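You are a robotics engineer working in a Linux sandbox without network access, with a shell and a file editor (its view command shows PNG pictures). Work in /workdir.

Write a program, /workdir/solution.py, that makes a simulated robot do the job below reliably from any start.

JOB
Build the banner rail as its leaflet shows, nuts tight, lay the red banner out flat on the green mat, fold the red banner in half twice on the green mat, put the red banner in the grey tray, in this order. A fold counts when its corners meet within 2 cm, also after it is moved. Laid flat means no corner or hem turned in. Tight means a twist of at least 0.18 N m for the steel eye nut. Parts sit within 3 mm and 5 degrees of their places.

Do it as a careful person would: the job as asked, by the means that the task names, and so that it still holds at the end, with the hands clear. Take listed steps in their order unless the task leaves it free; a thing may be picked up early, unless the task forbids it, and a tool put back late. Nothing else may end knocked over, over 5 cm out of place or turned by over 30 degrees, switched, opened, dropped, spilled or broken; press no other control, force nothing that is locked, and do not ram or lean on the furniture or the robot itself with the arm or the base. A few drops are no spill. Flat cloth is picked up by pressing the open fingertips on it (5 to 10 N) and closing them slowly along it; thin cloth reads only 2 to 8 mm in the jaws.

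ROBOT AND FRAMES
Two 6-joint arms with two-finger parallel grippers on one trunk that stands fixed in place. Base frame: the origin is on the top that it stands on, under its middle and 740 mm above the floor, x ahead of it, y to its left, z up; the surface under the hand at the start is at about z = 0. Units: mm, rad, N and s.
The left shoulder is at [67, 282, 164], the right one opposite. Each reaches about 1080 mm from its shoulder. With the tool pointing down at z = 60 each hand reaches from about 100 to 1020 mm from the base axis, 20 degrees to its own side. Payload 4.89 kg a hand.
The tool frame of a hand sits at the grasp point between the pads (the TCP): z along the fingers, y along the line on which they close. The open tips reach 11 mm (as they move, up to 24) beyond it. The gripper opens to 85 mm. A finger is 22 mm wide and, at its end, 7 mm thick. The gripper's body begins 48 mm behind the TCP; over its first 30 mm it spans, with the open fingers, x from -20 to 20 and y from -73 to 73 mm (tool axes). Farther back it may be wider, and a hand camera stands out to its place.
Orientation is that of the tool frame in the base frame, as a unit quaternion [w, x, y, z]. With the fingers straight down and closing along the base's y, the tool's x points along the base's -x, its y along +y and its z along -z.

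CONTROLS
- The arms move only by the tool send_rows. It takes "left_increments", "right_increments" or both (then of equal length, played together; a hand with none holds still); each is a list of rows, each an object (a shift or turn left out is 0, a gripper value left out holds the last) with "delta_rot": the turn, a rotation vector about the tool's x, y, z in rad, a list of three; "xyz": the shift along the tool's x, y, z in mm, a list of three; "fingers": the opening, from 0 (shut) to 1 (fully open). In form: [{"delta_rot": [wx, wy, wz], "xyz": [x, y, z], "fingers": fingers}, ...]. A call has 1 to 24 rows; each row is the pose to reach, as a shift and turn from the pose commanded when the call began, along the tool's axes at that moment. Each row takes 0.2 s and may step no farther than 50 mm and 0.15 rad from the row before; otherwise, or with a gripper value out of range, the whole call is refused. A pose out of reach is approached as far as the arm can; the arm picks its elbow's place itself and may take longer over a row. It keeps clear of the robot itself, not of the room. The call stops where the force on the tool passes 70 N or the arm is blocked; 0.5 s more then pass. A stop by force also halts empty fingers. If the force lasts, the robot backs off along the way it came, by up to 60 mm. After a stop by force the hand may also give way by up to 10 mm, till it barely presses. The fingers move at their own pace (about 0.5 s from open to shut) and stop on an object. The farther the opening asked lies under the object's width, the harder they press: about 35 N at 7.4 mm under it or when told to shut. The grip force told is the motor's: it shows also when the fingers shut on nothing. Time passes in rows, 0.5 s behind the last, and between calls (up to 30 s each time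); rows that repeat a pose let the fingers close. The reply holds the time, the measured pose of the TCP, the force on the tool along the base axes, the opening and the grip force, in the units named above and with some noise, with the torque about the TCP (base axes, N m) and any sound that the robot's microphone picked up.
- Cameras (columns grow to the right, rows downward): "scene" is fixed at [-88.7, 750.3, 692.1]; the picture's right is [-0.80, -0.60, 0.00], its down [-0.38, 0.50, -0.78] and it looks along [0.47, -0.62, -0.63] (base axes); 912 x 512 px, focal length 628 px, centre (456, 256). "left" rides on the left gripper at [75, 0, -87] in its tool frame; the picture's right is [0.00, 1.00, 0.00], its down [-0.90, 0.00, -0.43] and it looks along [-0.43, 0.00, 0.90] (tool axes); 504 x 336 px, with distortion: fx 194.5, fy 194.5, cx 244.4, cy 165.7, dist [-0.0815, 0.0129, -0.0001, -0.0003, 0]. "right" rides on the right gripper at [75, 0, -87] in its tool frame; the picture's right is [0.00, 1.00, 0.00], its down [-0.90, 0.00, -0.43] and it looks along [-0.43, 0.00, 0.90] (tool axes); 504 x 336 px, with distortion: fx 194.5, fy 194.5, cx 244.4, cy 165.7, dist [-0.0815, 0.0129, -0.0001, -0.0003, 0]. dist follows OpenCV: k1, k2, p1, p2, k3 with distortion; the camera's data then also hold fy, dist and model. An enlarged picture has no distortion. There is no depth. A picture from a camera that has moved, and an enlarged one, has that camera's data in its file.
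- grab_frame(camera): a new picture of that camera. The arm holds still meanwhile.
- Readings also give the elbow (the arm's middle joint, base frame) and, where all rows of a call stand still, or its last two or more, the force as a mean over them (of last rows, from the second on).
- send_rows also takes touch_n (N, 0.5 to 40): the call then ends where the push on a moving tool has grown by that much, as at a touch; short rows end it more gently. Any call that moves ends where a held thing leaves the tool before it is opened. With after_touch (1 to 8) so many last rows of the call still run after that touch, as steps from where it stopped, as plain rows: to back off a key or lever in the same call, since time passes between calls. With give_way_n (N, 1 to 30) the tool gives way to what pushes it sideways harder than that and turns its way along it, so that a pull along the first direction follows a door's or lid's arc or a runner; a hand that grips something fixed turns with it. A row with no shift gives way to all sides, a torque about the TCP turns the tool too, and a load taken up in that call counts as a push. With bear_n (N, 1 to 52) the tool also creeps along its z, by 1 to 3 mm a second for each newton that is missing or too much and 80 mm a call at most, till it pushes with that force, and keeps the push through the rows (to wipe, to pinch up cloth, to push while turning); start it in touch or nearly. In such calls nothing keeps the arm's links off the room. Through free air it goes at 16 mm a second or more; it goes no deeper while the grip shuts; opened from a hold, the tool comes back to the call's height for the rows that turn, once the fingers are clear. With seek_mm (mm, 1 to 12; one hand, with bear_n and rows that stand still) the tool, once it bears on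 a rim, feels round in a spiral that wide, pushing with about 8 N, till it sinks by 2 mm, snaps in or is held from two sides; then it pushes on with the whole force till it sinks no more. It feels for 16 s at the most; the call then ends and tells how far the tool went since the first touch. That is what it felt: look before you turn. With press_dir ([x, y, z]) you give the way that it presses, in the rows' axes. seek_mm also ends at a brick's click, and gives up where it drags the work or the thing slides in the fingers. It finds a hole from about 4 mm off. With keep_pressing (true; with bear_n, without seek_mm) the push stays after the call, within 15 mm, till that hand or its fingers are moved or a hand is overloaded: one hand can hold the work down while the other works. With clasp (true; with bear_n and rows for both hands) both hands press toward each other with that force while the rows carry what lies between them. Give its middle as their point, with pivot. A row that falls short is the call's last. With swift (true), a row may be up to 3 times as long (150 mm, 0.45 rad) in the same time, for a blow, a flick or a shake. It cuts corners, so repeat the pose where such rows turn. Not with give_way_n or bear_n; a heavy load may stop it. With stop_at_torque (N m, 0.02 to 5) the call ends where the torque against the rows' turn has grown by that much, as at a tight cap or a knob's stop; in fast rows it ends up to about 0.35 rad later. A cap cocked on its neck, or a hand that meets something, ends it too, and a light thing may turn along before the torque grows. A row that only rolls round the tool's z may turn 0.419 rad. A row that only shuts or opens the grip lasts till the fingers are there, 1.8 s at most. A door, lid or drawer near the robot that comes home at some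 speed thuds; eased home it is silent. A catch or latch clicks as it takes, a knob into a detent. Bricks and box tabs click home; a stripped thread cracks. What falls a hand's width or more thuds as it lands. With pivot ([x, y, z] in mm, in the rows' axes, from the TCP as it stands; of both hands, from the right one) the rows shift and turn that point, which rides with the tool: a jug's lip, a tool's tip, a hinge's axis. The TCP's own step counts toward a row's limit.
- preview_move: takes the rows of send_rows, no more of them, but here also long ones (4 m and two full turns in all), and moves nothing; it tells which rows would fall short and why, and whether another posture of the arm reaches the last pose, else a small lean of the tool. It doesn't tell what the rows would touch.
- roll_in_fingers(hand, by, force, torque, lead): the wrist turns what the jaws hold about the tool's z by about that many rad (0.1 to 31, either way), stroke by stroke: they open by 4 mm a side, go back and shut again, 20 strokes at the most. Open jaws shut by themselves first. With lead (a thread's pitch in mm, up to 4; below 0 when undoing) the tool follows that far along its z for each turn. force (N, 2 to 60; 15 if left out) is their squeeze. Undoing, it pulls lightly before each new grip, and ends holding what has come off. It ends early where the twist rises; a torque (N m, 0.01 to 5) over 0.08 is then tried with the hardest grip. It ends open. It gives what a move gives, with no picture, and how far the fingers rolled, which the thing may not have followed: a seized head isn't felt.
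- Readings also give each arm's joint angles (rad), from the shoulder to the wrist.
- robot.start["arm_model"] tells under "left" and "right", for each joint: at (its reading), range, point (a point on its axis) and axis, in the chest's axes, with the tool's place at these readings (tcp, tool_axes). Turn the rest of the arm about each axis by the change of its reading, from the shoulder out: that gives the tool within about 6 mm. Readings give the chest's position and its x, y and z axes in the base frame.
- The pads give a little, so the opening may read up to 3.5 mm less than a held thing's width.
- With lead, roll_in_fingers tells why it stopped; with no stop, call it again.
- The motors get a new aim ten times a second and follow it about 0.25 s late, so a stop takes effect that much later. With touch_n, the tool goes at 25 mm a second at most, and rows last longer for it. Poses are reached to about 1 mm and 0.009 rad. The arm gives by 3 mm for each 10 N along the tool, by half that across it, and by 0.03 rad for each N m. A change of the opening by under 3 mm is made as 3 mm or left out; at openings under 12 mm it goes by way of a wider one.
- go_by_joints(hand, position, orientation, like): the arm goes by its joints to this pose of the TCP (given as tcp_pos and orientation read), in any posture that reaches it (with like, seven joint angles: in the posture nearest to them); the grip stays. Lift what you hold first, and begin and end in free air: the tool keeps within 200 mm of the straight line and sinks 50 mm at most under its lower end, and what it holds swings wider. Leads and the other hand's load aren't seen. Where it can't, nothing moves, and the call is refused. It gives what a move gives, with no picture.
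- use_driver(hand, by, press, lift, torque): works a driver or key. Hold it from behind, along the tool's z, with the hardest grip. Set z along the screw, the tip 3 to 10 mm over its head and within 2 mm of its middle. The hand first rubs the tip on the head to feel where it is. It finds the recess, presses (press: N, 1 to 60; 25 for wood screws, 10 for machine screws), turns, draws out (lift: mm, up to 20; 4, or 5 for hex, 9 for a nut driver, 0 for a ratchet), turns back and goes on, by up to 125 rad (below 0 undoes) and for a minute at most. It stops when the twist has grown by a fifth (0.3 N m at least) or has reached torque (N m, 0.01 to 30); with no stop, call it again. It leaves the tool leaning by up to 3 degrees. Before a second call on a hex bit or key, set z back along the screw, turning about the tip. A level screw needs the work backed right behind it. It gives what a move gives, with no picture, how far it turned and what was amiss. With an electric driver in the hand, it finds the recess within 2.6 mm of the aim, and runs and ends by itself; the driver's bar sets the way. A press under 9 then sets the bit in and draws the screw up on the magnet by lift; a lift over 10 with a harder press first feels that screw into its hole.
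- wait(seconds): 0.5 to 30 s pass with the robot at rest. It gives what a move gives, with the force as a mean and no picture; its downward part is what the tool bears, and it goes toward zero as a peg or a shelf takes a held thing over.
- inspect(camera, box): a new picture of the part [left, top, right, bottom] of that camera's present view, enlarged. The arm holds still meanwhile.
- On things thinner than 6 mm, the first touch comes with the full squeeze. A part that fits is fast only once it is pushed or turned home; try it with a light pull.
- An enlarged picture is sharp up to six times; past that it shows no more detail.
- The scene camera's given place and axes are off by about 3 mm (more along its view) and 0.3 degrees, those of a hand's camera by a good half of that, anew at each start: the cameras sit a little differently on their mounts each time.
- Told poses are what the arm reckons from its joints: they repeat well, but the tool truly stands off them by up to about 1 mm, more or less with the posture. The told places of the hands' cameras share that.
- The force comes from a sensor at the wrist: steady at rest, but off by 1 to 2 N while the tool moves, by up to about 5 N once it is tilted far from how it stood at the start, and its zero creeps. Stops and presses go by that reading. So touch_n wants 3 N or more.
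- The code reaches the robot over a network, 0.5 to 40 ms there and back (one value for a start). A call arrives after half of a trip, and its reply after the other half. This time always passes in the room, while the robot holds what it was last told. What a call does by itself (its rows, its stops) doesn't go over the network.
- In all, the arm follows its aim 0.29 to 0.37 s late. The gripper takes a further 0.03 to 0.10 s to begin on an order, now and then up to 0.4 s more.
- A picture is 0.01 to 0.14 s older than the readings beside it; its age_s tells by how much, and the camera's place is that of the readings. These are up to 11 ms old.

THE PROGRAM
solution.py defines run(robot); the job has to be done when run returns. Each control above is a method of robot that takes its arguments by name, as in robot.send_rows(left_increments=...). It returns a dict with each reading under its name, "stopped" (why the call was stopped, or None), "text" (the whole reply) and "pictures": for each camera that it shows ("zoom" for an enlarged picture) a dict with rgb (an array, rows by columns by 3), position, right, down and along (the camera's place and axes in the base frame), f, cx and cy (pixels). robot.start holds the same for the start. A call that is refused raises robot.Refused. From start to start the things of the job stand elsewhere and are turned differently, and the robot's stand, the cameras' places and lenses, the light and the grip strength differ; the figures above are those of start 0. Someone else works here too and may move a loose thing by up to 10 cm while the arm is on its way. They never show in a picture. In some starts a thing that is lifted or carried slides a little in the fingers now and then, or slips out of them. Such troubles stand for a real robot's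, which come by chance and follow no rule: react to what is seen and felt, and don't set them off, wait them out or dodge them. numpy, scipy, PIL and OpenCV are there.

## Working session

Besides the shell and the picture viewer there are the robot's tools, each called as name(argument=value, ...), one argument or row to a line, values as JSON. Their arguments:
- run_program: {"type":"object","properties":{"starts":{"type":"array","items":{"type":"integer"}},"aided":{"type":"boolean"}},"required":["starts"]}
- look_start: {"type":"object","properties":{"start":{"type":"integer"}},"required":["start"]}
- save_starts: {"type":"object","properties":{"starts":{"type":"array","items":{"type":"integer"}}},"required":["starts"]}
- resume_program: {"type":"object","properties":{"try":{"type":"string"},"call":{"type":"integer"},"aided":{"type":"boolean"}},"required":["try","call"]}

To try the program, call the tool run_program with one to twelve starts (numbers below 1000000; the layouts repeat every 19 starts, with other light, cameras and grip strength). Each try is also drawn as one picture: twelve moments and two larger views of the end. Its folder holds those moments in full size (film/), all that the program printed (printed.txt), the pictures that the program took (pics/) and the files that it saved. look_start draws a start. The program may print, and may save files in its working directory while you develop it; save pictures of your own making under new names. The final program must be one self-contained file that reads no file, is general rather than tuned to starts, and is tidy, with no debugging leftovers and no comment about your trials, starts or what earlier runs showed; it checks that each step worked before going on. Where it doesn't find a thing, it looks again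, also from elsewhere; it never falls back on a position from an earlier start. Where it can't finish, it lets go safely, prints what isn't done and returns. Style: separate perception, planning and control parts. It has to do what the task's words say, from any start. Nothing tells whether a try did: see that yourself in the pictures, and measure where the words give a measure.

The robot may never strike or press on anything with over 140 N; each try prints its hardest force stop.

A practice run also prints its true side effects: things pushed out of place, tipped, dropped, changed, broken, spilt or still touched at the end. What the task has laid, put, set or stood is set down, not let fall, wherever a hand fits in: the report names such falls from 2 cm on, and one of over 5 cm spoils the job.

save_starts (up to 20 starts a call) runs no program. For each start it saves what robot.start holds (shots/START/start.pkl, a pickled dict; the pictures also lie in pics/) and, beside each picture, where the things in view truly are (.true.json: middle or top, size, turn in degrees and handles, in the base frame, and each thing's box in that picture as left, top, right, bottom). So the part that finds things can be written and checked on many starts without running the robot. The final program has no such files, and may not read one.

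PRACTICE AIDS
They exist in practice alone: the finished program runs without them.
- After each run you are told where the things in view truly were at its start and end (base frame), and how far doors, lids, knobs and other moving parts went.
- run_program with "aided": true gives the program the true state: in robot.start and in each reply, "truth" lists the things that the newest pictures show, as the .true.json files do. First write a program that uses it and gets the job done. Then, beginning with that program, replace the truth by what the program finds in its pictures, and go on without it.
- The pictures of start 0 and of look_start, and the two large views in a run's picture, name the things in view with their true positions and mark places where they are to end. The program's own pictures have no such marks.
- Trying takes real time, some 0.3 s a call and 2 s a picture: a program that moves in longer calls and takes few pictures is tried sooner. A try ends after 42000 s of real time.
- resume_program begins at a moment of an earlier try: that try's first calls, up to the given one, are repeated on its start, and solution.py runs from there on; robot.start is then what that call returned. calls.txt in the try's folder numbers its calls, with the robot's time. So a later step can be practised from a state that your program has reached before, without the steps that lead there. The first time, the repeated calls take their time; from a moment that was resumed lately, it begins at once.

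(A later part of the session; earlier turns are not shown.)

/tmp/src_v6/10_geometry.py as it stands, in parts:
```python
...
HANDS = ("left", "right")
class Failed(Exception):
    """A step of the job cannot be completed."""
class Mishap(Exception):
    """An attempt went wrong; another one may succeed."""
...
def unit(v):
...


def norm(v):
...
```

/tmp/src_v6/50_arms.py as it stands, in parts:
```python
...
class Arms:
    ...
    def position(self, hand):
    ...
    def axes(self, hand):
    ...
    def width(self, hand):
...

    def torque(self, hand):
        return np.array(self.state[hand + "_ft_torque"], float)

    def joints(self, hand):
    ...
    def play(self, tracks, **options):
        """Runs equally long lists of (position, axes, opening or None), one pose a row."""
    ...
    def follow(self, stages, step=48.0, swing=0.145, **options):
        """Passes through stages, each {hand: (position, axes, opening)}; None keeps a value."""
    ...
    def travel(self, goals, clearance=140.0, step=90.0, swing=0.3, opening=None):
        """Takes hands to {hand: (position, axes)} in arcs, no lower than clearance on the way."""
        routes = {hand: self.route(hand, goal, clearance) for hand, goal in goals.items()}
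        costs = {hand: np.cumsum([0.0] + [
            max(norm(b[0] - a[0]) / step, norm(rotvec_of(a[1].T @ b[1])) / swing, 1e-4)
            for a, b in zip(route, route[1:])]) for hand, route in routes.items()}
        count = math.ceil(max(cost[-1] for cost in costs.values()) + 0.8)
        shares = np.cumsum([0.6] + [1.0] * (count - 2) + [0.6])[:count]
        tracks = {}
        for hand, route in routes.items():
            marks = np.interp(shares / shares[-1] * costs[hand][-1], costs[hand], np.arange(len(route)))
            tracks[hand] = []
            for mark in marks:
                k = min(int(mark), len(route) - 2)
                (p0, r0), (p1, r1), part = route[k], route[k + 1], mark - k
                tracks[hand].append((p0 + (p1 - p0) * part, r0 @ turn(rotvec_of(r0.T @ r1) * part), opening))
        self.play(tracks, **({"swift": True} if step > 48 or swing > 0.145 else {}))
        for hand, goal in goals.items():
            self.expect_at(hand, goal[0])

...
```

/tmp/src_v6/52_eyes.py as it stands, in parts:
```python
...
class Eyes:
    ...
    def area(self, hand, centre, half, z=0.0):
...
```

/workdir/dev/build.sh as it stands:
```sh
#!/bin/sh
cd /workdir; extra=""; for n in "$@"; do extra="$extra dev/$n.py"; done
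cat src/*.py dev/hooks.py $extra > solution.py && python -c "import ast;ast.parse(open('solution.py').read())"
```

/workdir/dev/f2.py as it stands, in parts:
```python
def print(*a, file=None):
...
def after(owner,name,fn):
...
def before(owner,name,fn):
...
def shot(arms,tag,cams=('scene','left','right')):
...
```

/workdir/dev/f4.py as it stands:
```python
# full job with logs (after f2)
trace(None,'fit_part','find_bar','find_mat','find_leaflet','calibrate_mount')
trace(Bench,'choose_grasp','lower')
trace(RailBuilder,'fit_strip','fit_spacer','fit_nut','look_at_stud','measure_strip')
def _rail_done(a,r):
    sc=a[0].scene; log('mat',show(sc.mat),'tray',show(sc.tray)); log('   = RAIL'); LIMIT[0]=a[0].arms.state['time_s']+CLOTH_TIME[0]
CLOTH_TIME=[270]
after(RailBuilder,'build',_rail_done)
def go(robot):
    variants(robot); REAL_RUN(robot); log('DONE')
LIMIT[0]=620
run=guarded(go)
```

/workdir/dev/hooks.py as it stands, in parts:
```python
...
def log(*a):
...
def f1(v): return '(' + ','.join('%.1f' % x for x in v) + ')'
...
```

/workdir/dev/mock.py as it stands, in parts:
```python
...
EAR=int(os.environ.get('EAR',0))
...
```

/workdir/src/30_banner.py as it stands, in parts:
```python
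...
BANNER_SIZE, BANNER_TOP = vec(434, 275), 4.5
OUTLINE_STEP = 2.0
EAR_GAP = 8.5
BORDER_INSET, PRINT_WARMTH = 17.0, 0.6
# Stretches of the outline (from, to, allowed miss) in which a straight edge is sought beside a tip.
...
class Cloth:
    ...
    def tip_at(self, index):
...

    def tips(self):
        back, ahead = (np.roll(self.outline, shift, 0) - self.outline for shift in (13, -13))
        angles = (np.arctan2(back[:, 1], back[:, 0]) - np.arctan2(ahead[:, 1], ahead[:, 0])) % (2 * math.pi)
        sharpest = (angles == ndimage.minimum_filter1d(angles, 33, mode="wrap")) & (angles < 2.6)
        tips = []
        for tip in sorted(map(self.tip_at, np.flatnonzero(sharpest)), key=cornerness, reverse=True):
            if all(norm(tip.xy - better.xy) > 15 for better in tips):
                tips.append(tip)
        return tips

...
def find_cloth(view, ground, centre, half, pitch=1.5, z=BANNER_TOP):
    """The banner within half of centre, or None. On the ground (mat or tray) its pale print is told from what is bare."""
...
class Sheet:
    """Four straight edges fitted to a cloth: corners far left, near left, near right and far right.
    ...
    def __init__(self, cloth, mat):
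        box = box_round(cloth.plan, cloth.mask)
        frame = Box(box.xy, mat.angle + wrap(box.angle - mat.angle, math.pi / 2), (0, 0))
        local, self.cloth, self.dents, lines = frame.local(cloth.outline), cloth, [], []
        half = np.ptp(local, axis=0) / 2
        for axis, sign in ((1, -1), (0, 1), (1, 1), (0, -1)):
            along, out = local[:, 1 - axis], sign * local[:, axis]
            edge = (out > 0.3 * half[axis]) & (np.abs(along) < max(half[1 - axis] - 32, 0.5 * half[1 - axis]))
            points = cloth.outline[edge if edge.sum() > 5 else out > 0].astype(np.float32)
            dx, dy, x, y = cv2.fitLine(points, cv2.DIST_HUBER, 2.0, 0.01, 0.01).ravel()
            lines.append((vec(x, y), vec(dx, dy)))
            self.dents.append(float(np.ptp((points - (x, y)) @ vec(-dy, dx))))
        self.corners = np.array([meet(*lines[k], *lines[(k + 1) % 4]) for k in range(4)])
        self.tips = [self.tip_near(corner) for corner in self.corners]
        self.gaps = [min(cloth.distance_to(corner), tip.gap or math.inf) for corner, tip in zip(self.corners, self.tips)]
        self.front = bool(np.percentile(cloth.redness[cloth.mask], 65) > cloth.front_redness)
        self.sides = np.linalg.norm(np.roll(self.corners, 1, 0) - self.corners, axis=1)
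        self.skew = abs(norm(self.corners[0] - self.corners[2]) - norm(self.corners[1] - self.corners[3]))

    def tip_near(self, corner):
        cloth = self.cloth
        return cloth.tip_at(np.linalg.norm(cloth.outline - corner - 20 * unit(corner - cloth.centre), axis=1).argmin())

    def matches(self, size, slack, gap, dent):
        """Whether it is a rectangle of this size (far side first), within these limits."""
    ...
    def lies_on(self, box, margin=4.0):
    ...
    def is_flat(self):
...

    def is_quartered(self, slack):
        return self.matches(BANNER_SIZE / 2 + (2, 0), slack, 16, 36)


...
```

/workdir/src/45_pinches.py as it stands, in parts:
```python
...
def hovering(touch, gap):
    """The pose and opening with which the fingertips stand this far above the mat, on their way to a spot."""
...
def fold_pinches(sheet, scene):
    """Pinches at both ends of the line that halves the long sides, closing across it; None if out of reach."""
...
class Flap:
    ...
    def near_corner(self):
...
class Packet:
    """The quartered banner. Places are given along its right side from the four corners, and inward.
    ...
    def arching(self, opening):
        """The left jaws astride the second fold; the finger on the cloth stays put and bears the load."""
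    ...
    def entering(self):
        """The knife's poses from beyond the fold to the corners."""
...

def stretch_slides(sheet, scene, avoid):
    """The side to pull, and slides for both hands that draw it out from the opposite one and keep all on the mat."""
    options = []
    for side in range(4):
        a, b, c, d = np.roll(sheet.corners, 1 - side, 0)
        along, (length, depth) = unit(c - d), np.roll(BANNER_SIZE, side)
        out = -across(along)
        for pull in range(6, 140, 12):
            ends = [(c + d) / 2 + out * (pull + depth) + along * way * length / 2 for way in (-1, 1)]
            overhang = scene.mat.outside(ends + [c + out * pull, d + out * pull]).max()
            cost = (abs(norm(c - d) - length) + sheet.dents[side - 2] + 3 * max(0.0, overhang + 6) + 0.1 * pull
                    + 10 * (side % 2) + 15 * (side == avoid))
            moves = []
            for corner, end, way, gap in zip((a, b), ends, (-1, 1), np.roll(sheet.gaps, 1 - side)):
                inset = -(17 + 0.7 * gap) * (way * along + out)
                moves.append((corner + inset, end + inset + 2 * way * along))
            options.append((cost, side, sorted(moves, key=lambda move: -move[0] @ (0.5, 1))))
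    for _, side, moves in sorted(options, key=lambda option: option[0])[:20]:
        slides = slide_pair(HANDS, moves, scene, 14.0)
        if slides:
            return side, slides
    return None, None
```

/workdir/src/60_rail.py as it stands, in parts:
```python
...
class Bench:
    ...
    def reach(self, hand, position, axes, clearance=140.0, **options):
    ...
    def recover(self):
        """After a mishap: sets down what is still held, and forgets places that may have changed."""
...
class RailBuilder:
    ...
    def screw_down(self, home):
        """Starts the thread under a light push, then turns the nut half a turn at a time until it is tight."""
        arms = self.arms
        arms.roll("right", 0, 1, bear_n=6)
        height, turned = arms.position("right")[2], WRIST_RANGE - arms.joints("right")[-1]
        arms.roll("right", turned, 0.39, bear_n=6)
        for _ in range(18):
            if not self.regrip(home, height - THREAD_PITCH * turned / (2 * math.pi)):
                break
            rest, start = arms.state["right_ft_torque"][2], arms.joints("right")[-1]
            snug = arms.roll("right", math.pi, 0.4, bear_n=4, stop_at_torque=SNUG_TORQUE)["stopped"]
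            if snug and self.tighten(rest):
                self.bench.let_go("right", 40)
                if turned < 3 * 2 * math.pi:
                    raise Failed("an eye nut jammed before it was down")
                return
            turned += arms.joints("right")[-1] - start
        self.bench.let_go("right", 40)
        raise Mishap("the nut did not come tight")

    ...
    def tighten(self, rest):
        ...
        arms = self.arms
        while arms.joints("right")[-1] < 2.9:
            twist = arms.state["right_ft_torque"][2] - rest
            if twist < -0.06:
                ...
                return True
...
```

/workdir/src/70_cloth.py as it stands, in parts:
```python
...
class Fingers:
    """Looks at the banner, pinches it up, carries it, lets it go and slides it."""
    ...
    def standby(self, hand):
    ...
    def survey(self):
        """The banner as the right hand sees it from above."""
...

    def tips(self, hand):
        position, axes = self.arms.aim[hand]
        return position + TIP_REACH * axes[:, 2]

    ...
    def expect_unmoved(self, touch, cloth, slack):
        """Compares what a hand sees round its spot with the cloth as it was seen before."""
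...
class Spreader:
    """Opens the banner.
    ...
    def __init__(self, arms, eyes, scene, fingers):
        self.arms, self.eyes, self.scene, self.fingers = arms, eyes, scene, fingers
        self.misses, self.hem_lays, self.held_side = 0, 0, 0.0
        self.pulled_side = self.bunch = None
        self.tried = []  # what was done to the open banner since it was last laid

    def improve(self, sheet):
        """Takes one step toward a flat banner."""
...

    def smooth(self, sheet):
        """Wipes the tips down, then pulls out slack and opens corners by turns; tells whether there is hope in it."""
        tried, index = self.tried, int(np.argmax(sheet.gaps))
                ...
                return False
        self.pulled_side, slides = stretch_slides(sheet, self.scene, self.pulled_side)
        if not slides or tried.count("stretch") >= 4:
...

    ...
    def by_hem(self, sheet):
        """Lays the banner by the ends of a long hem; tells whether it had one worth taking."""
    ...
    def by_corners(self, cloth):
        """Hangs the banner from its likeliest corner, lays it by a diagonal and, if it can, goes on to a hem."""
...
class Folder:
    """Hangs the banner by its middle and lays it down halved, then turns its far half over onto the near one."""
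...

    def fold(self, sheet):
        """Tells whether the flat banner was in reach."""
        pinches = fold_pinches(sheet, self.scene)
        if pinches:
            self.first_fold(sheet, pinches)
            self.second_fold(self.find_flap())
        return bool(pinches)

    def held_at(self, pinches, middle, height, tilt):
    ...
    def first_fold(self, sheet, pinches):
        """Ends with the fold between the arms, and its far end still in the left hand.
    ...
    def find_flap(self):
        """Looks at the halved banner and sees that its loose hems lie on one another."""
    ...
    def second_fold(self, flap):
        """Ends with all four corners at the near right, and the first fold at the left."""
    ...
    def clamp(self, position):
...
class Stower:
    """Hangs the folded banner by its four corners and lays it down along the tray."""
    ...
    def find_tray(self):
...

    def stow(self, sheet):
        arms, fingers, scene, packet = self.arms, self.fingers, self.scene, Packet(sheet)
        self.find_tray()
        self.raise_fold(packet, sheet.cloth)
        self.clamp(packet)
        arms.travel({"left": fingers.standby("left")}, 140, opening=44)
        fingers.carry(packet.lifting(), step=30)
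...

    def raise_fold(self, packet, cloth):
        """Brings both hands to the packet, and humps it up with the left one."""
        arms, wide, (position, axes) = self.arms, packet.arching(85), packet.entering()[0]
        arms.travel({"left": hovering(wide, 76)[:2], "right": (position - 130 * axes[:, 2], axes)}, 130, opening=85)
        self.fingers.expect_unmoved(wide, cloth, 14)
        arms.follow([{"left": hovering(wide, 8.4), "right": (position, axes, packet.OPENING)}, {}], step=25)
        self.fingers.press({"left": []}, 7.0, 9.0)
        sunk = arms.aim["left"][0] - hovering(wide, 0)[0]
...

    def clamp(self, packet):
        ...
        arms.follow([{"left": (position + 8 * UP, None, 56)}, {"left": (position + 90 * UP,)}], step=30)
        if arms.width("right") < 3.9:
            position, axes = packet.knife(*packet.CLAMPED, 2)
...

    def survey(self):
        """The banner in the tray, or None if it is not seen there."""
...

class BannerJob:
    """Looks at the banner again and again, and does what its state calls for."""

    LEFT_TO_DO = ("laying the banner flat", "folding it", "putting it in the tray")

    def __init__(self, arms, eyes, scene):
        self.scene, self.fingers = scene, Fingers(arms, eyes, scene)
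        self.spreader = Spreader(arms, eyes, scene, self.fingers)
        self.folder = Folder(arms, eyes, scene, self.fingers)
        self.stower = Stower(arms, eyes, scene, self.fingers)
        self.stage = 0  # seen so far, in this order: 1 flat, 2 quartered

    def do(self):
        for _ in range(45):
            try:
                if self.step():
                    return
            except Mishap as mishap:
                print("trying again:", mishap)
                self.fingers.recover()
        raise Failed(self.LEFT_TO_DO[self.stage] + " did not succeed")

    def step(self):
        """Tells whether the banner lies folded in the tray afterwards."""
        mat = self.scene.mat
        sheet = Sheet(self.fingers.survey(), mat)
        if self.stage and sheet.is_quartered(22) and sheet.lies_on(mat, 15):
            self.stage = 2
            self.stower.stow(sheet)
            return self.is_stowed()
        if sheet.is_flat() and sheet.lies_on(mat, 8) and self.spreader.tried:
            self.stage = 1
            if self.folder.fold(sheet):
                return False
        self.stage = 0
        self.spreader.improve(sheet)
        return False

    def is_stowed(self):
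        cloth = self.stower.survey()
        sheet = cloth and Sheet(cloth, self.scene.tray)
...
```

```bash
cd /workdir && cp -r src /tmp/src_v7 && grep -n "\.torque(" src/*.py; python - <<'E'
def sub(path, old, new):
    s=open(path).read(); assert s.count(old)==1,(path,old,s.count(old)); open(path,'w').write(s.replace(old,new))
A='src/50_arms.py'; C='src/70_cloth.py'; P='src/45_pinches.py'; B='src/30_banner.py'; R='src/60_rail.py'
sub(A,'''    def torque(self, hand):
        return np.array(self.state[hand + "_ft_torque"], float)
''','''    def twist(self, hand):
        return float(self.state[hand + "_ft_torque"][2])
''')
sub(R,'''arms.state["right_ft_torque"][2], arms.joints''','''arms.twist("right"), arms.joints''')
sub(R,'''arms.state["right_ft_torque"][2] - rest''','''arms.twist("right") - rest''')
sub(A,'''        self.play(tracks, **({"swift": True} if step > 48 or swing > 0.145 else {}))
        for hand, goal in goals.items():
''','''        stopped = self.play(tracks, **({"swift": True} if step > 48 or swing > 0.145 else {}))["stopped"]
        if stopped:
            raise Mishap(f"a move was cut short: {stopped}")
        if 6 < max(norm(self.position(hand) - goal[0]) for hand, goal in goals.items()) < 40:
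            self.follow([goals])
        for hand, goal in goals.items():
''')
sub(P,'''def stretch_slides(sheet, scene, avoid):''','''def stretch_slides(sheet, scene, avoid, margin):''')
sub(P,'''inset = -(17 + 0.7 * gap)''','''inset = -(margin + 0.7 * gap)''')
sub(C,'''stretch_slides(sheet, self.scene, self.pulled_side)''','''stretch_slides(sheet, self.scene, self.pulled_side, 17 + 4 * tried.count("stretch"))''')
sub(B,'''    def is_quartered(self, slack):
        return self.matches(BANNER_SIZE / 2 + (2, 0), slack, 16, 36)
''','''    def is_quartered(self):
        return self.matches(BANNER_SIZE / 2 + (2, 0), 22, 16, 36)

    def is_neat_packet(self):
        """Whether it is quartered, with straight hems and a sharp corner where they meet; its folds may bulge."""
        return self.matches(BANNER_SIZE / 2 + (2, 0), 36, 16, 16) and self.dents[0] < 7.5 and self.gaps[0] < 9.5
''')
sub(C,'''    def tips(self, hand):
''','''    def find_raised_corner(self, sheet):
        """The index of a corner that stands up, or None. Seen from outside, such a corner seems cut short."""
        self.arms.travel({hand: self.standby(hand) for hand in HANDS}, 140, opening=44)
        gaps = []
        for index, corner in enumerate(sheet.corners):
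            near = find_cloth(self.eyes.area(HANDS[index // 2], corner, 110), self.scene.mat, corner, 110)
            gaps.append(near.tip_near(corner).gap if near else 0.0)
        return int(np.argmax(gaps)) if max(gaps) > RAISED_GAP else None

    def tips(self, hand):
''')
sub(B,'''EAR_GAP = 8.5
''','''EAR_GAP, RAISED_GAP = 8.5, 10.0
''')
sub(B,'''        self.tips = [self.tip_near(corner) for corner in self.corners]
''','''        self.tips = [cloth.tip_near(corner) for corner in self.corners]
''')
sub(B,'''    def tip_near(self, corner):
        cloth = self.cloth
        return cloth.tip_at(np.linalg.norm(cloth.outline - corner - 20 * unit(corner - cloth.centre), axis=1).argmin())

''','')
sub(B,'''    def tips(self):
        back, ahead''','''    def tip_near(self, corner):
        return self.tip_at(np.linalg.norm(self.outline - corner - 20 * unit(corner - self.centre), axis=1).argmin())

    def tips(self):
        back, ahead''')
sub(C,'''        self.misses, self.hem_lays, self.held_side = 0, 0, 0.0
''','''        self.misses, self.hem_lays, self.corner_lays, self.held_side = 0, 0, 0, 0.0
''')
sub(C,'''    def smooth(self, sheet):
''','''    def lay_down_corner(self, sheet):
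        """Lays the flat banner anew by the hem on which a corner stands up; tells whether there was one."""
        index = self.fingers.find_raised_corner(sheet) if self.corner_lays < 3 else None
        if index is not None:
            self.corner_lays, self.held_side = self.corner_lays + 1, 1.0 if index in (1, 2) else -1.0
            if not self.by_hem(sheet):
                self.by_corners(sheet.cloth)
        return index is not None

    def smooth(self, sheet):
''')
sub(C,'''    def stow(self, sheet):
        arms, fingers, scene, packet = self.arms, self.fingers, self.scene, Packet(sheet)
        self.find_tray()
        self.raise_fold(packet, sheet.cloth)
        self.clamp(packet)
''','''    def approach(self, sheet):
        """Finds the tray, brings both hands over the packet and sees that it has not been moved; returns it."""
        self.find_tray()
        packet = Packet(sheet)
        wide, (position, axes) = packet.arching(85), packet.entering()[0]
        self.arms.travel({"left": hovering(wide, 76)[:2], "right": (position - 130 * axes[:, 2], axes)}, 130, opening=85)
        self.fingers.expect_unmoved(wide, sheet.cloth, 14)
        return packet

    def stow(self, packet):
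        arms, fingers, scene = self.arms, self.fingers, self.scene
        self.raise_fold(packet)
        self.clamp(packet)
''')
sub(C,'''    def raise_fold(self, packet, cloth):
        """Brings both hands to the packet, and humps it up with the left one."""
        arms, wide, (position, axes) = self.arms, packet.arching(85), packet.entering()[0]
        arms.travel({"left": hovering(wide, 76)[:2], "right": (position - 130 * axes[:, 2], axes)}, 130, opening=85)
        self.fingers.expect_unmoved(wide, cloth, 14)
        arms.follow([{"left": hovering(wide, 8.4), "right": (position, axes, packet.OPENING)}, {}], step=25)
''','''    def raise_fold(self, packet):
        """Lowers both hands, and humps the packet up with the left one."""
        arms, wide = self.arms, packet.arching(85)
        arms.follow([{"left": hovering(wide, 8.4), "right": (*packet.entering()[0], packet.OPENING)}, {}], step=25)
''')
sub(C,'''if arms.width("right") < 3.9:''','''if arms.width("right") < 3.75:''')
s=open(C).read(); i=s.index('class BannerJob:')
s=s[:i]+'''class BannerJob:
    """Looks at the banner again and again, and does what its state calls for."""

    def __init__(self, arms, eyes, scene):
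        self.scene, self.fingers = scene, Fingers(arms, eyes, scene)
        self.spreader = Spreader(arms, eyes, scene, self.fingers)
        self.folder = Folder(arms, eyes, scene, self.fingers)
        self.stower = Stower(arms, eyes, scene, self.fingers)
        self.folded = False  # both folds went as planned, and no hand has touched the banner since

    def do(self):
        for _ in range(60):
            try:
                if self.step():
                    return
            except Mishap as mishap:
                print("trying again:", mishap)
                self.fingers.recover()
        raise Failed("the banner did not get into the tray" if self.folded else "the banner did not come flat and folded")

    def step(self):
        """Tells whether the banner lies folded in the tray afterwards."""
        mat = self.scene.mat
        sheet = Sheet(self.fingers.survey(), mat)
        if self.folded and sheet.is_quartered() and sheet.lies_on(mat, 15):
            packet = self.stower.approach(sheet)
            self.folded = False
            self.stower.stow(packet)
            return self.is_stowed()
        self.folded = False
        pinches = sheet.is_flat() and sheet.lies_on(mat, 8) and self.spreader.tried and fold_pinches(sheet, self.scene)
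        if not pinches:
            self.spreader.improve(sheet)
        elif not self.spreader.lay_down_corner(sheet):
            self.folder.fold(sheet, pinches)
            self.folded = True
        return False

    def is_stowed(self):
        cloth = self.stower.survey()
        sheet = cloth and Sheet(cloth, self.scene.tray)
        return bool(sheet) and sheet.is_neat_packet() and sheet.lies_on(self.scene.tray, 0)
'''
open(C,'w').write(s)
sub(C,'''    def fold(self, sheet):
        """Tells whether the flat banner was in reach."""
        pinches = fold_pinches(sheet, self.scene)
        if pinches:
            self.first_fold(sheet, pinches)
            self.second_fold(self.find_flap())
        return bool(pinches)
''','''    def fold(self, sheet, pinches):
        self.first_fold(sheet, pinches)
        self.second_fold(self.find_flap())
''')
E
grep -h "STOP" runs/036*/log.txt runs/05[56]*/log.txt | grep -v "changed by as much\|torque grew" | sed 's/.*STOP//' | sort | uniq -c; cat dev/mk.sh; sed -n 1,60p dev/mock.py
```

```text
     26  it sank and bears again, or is held from two 
      1  the force on the tool passed its limit at 80 
      1  the force on the tool passed its limit at 87 
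      1  the force on the tool passed its limit at 95 
      1  the force on the tool passed its limit at 96 
     10  the held thing left the tool; the commanded p
#!/bin/sh
cd /workdir; for m in "372 -100" "372 -150" "322 -150" "372 -50"; do echo "== $m"; python dev/mock.py $m $1; grep -E "= [A-Z]{3}|WARN|Error|PRINT|DONE|Failed|Mishap|File" /tmp/mock/log.txt | head -40 | cut -c1-150 | sed 's/STEP survey area//; s/   = //' | tr '\n' '|'; echo; done
"""Kinematic stand-in: catches typos, reach and hand-distance problems. usage: mock.py MX MY"""
import sys,os,pickle,numpy as np,cv2,math
from scipy.spatial.transform import Rotation as Ro
os.makedirs('/tmp/mock',exist_ok=True); os.chdir('/tmp/mock'); os.system('rm -f /tmp/mock/*')
G={}; exec(compile(open('/workdir/solution.py').read(),'sol','exec'),G)
M=np.array([float(sys.argv[1]),float(sys.argv[2])])
def rect(x0,x1,y0,y1): return [(x1,y1),(x0,y1),(x0,y0),(x1,y0)]
def eared(x0,x1,y0,y1,k,e):
    r=rect(x0,x1,y0,y1); c,p,n=map(np.array,(r[k],r[k-1],r[(k+1)%4])); u=lambda v:v/np.linalg.norm(v)
    return r[:k]+[tuple(c+u(p-c)*e),tuple(c+u(n-c)*e)]+r[k+1:]
SL=-20
EAR=int(os.environ.get('EAR',0))
STATES=[[(130,0),(130,70),(-40,130),(-60,60),(-150,0),(-30,-30),(-10,40)],[(0,215),(-60,155),(-30,-230),(30,-230),(60,155)],
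 [(125,255),(-104,111),(-35,0),(-104,-110),(125,-253)],eared(-120,155,-175,259,EAR,int(os.environ.get("ES",25))),rect(-110,140,-175,259),rect(-130,145,-175,259),rect(-137+SL,138+SL,-172-M[1],45-M[1]),rect(-137+SL,SL,-172-M[1],38-M[1]),
 [tuple(np.array(p)+(424,-590)-M) for p in rect(-105,110,-68,69)]]
class Rob:
    Refused=ValueError
    def __init__(s):
        s.start=pickle.load(open('/workdir/shots/0/start.pkl','rb')); s.t=0; s.k=int(sys.argv[3]) if len(sys.argv)>3 else 0; s.lift=False
        s.P={h:np.array(s.start[h+'_tcp_pos']) for h in('left','right')}; s.R={h:np.diag([-1.,1,-1]) for h in s.P}; s.W={h:85. for h in s.P}; s.n=0
    def reply(s,**k):
        r={'time_s':round(s.t,1),'stopped':None,'text':'every row','truth':[{'name':'grey tray','top':[424.0,-590.0,4.0],'yaw':-95.0}]}
        if os.environ.get('TRU'):
            q=np.array(STATES[s.k][:4],float)+M
            if s.k==6: q=q[[3,2,2,3]]
            if s.k==7: q=q[[3,3,3,3]]-np.array([[0,0],[3,0],[8,0],[20,0]])
            if s.k==8: q=q[[0,0,0,0]]-np.array([[0,0],[0,3],[0,8],[0,20]])
            r['truth'].append({'name':'red banner','own_corners':np.c_[q,np.full(4,4.)].tolist(),'lies_open':0.5,'top_z':5})
        for h in s.P:
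            x,y,z,w=Ro.from_matrix(s.R[h]).as_quat()
            r.update({h+'_tcp_pos':list(s.P[h]),h+'_orientation':[w,x,y,z],h+'_ft_force':[0,0,0],h+'_ft_torque':[0,0,0],h+'_width':s.W[h],h+'_joint angles':[0]*7})
        r.update(k); return r
    def send_rows(s,left_increments=None,right_increments=None,**o):
        s.n+=1; rows={h:r for h,r in(('left',left_increments),('right',right_increments)) if r}; P0=dict(s.P); R0=dict(s.R); warn={}
        for i in range(len(next(iter(rows.values())))):
            for h in rows:
                r=rows[h][i]; p=P0[h]+R0[h]@np.array(r['xyz']); R=R0[h]@Ro.from_rotvec(r['delta_rot']).as_matrix(); m=3 if o.get('swift') else 1
                a=Ro.from_matrix(s.R[h].T@R).as_rotvec()
                if np.linalg.norm(p-s.P[h])>50*m+.01 or (np.linalg.norm(a)>.15*m+1e-6 and np.abs(a[:2]).max()>1e-4): raise ValueError('step too long')
                s.P[h],s.R[h]=p,R
                if 'fingers' in r:
                    w=max(r['fingers']*85,3.4 if 'bear_n' in o or s.W[h]==3.4 or (s.k==6 and p[2]<60) else 0)
                    if s.W[h]==3.4 and w>3.4 and (h=='right' or s.k==1): s.k=min(s.k+1,len(STATES)-1)
                    if s.k==0 and s.W['right']==3.4 and p[2]>400: s.k=1
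                    s.W[h]=w
                g=G['reach_margin'](h,p,R)
                if g<0: warn[h+' reach']=min(warn.get(h+' reach',0),round(g))
                g=G['wrist_roll'](h,p,R)
                if abs(g)>3: warn[h+' roll']=round(g,2)
            pts={h:s.P[h]+np.vstack([G['HAND_CORNERS'],[[0,0,24],[0,0,-180],[0,0,-242]]])@s.R[h].T for h in s.P}
            d=np.linalg.norm(pts['left'][:,None]-pts['right'][None],axis=2).min()
            if d<float(os.environ.get('NEAR',110)): warn['near']=min(warn.get('near',(999,)),(round(d),i,[int(v) for v in np.r_[s.P['left'],s.P['right']]]))
            s.t+=.2
        if 'bear_n' in o:
            for h in rows: s.P[h]=s.P[h]+s.R[h][:,2]*(3+24*-s.R[h][2,2]-s.P[h][2])/s.R[h][2,2]
        if o.get('bear_n')==8 and np.abs(list(rows.values())[0][-1]['xyz']).max()>1: s.slides=getattr(s,'slides',0)+len(rows); s.k+=s.slides%2==0
        if warn: G['log']('   WARN',warn)
        s.t+=.5; return s.reply()
    def preview_move(s,**k): return {'text':'every row'}
    def wait(s,seconds): s.t+=seconds; return s.reply()
```

```bash
cd /workdir && cat > dev/v4.py <<'E'
after(Folder,'find_near_corner',lambda a,r:log('   = near',f1(r),'drift',f1(r-a[1].near_corner())))
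after(Stower,'clamp',lambda a,r:(log('   = WID%.1f'%a[0].arms.width('right')),shot(a[0].arms,'clamped',('right',))))
after(Stower,'raise_fold',lambda a,r:shot(a[0].arms,'arch',('right',)))
before(Packet,'clamping',lambda a:shot(TRUTH['arms'],'under',('right',)))
before(Stower,'stow',lambda a:TRUTH.__setitem__('arms',a[0].arms))
after(BannerJob,'is_stowed',lambda a,r:log('   = STOWED%d'%r))
before(Fingers,'find_raised_corner',lambda a:TRUTH.__setitem__('ears',[]))
after(Cloth,'tip_near',lambda a,r:TRUTH.get('ears',[]).append(r.gap))
after(Fingers,'find_raised_corner',lambda a,r:(log('   = raised',r,f1(TRUTH['ears'])),r is not None and log('   = EAR')))
E
dev/build.sh f2 v4 && dev/mk.sh 3 && sed -i 's/CLOTH_TIME=\[270\]/CLOTH_TIME=[300]/' dev/f4.py && dev/build.sh f2 v4 f4 && cat dev/sc.py
```

```text
== 372 -100
 1.00|WIP| 1.00|STR| 0.91|STR| 1.00|FLAT|   WARN {'near': (100, 5, [519, 17, 153, 322, -121, 156])}|FOLD2|   WARN {'near': (77, 11, [222, 28, 37, 219, -118, 31])}|   WARN {'near': (77, 0, [222, 28, 37, 219, -118, 31])}|   WARN {'near': (110, 5, [222, 54, 119, 187, -118, 106])}| 0.24|STOW|   WARN {'near': (16, 5, [317, -72, 25, 372, -159, 39])}|   WARN {'near': (16, 0, [317, -72, 25, 372, -159, 39])}|   WARN {'near': (18, 0, [314, -71, 28, 372, -159, 39])}|   WARN {'near': (10, 6, [296, -69, 36, 318, -158, 39])}|   WARN {'near': (25, 2, [296, -69, 36, 245, -157, 33])}|   WARN {'near': (31, 0, [296, -69, 44, 247, -159, 29])}|   WARN {'near': (57, 5, [296, -69, 126, 271, -192, 87])}|   PRINT trying again: the right hand did not get all four layers|   WARN {'near': (57, 0, [296, -69, 126, 271, -192, 87])}|   WARN {'near': (63, 0, [296, -69, 132, 271, -192, 87])}|   WARN {'near': (33, 0, [296, -69, 132, 271, -192, 125])}|   WARN {'near': (63, 0, [322, -38, 150, 274, -197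, 146])}| 0.24|COR|OPP|NXT0| 0.25|COR|NOOPP| 0.25|COR|NOOPP| 0.25|COR|NOOPP|
== 372 -150
 1.00|WIP| 1.00|STR| 0.91|STR| 1.00|FLAT|   WARN {'near': (95, 5, [517, -33, 153, 324, -168, 158])}|FOLD2|   WARN {'near': (77, 11, [222, 28, 37, 219, -118, 31])}|   WARN {'near': (77, 0, [222, 28, 37, 219, -118, 31])}|   WARN {'near': (110, 5, [222, 54, 119, 187, -118, 106])}| 0.24|STOW|   WARN {'near': (16, 5, [317, -73, 25, 372, -160, 39])}|   WARN {'near': (16, 0, [317, -73, 25, 372, -160, 39])}|   WARN {'near': (18, 0, [314, -72, 28, 372, -160, 39])}|   WARN {'near': (10, 6, [296, -69, 36, 318, -158, 39])}|   WARN {'near': (25, 2, [296, -69, 36, 245, -157, 33])}|   WARN {'near': (31, 0, [296, -69, 44, 247, -160, 29])}|   WARN {'near': (57, 5, [296, -69, 126, 271, -193, 87])}|   PRINT trying again: the right hand did not get all four layers|   WARN {'near': (57, 0, [296, -69, 126, 271, -193, 87])}|   WARN {'near': (63, 0, [296, -69, 132, 271, -193, 87])}|   WARN {'near': (33, 0, [296, -69, 132, 271, -193, 125])}|   WARN {'near': (64, 0, [319, -40, 151, 275, -201, 146])}| 0.24|COR|OPP|NXT0| 0.25|COR|NOOPP| 0.25|COR|NOOPP| 0.25|COR|NOOPP|
== 322 -150
 1.00|WIP| 1.00|STR| 0.91|STR| 1.00|FLAT|   WARN {'near': (88, 5, [468, -32, 153, 281, -164, 157])}|FOLD2|   WARN {'near': (75, 11, [172, 28, 37, 169, -118, 31])}|   WARN {'near': (75, 0, [172, 28, 37, 169, -118, 31])}|   WARN {'near': (103, 5, [173, 51, 121, 137, -118, 106])}| 0.24|STOW|   WARN {'near': (16, 5, [267, -73, 25, 322, -160, 39])}|   WARN {'near': (16, 0, [267, -73, 25, 322, -160, 39])}|   WARN {'near': (18, 0, [264, -72, 28, 322, -160, 39])}|   WARN {'near': (10, 6, [246, -69, 36, 268, -158, 39]), 'right reach': -2}|   WARN {'right reach': -2, 'near': (25, 2, [246, -69, 36, 195, -157, 33])}|   WARN {'near': (31, 0, [246,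 -69, 44, 197, -160, 29])}|   WARN {'right reach': -2, 'near': (57, 5, [246, -69, 126, 221, -193, 87])}|   PRINT trying again: the right hand did not get all four layers|   WARN {'near': (57, 0, [246, -69, 126, 221, -193, 87])}|   WARN {'near': (63, 0, [246, -69, 132, 221, -193, 87])}|   WARN {'near': (33, 0, [246, -69, 132, 221, -193, 125])}|   WARN {'near': (63, 0, [271, -41, 151, 226, -201, 146]), 'right reach': -6}| 0.24|COR|OPP|NXT0| 0.25|COR|NOOPP| 0.25|COR|NOOPP| 0.25|COR|NOOPP|
== 372 -50
 1.00|WIP| 1.00|STR| 0.91|STR| 1.00|FLAT|   WARN {'near': (105, 5, [521, 67, 152, 320, -73, 154])}|FOLD2|   WARN {'near': (77, 11, [222, 28, 37, 219, -118, 31])}|   WARN {'near': (77, 0, [222, 28, 37, 219, -118, 31])}|   WARN {'near': (110, 5, [222, 54, 119, 187, -118, 106])}| 0.24|STOW|   WARN {'near': (16, 5, [317, -72, 25, 372, -159, 39])}|   WARN {'near': (16, 0, [317, -72, 25, 372, -159, 39])}|   WARN {'near': (18, 0, [314, -71, 28, 372, -159, 39])}|   WARN {'near': (10, 6, [296, -68, 36, 318, -157, 39])}|   WARN {'near': (25, 2, [296, -68, 36, 245, -156, 33])}|   WARN {'near': (31, 0, [296, -68, 44, 247, -159, 29])}|   WARN {'near': (57, 5, [296, -68, 126, 271, -192, 87])}|   PRINT trying again: the right hand did not get all four layers|   WARN {'near': (57, 0, [296, -68, 126, 271, -192, 87])}|   WARN {'near': (63, 0, [296, -68, 132, 271, -192, 87])}|   WARN {'near': (33, 0, [296, -68, 132, 271, -192, 125])}|   WARN {'near': (62, 0, [325, -36, 150, 273, -194, 146])}| 0.24|COR|OPP|NONXT| 0.25|COR|NOOPP| 0.25|COR|NOOPP| 0.25|COR|NOOPP|
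import sys,glob,re
for R in sorted(glob.glob('/workdir/runs/%s_start*'%sys.argv[1]),key=lambda r:int(r.split('start')[1])):
    try: L=open(R+'/log.txt').read().splitlines()
    except Exception: continue
    out=[];t='0';n='0'
    for l in L:
        m=re.match(r'(\d+) ([\d.]+) ',l)
        if m: n,t=m.groups()
        if l.startswith('   = STEP survey'): out.append('#%s@%s:%s'%(n,t.split('.')[0],l.split()[-1]))
        elif re.match(r'   = [A-Z]{3}',l): out.append(l[5:])
        elif 'PRINT' in l: out.append('{%s:%s}'%(n,l.split('PRINT ')[1].replace('trying again: ','').replace('the ','')[:32]))
        elif 'STOP' in l and 'touch' not in l: out.append('STOP'+n)
        elif l.startswith(('DONE','real')): out.append(l[:9])
        elif re.match(r'[\w.]*(Error|Failed|Mishap|Refused)\b',l): out.append('!!'+n+' '+l[:110])
    print(R.split('start')[1],' '.join(out))
```

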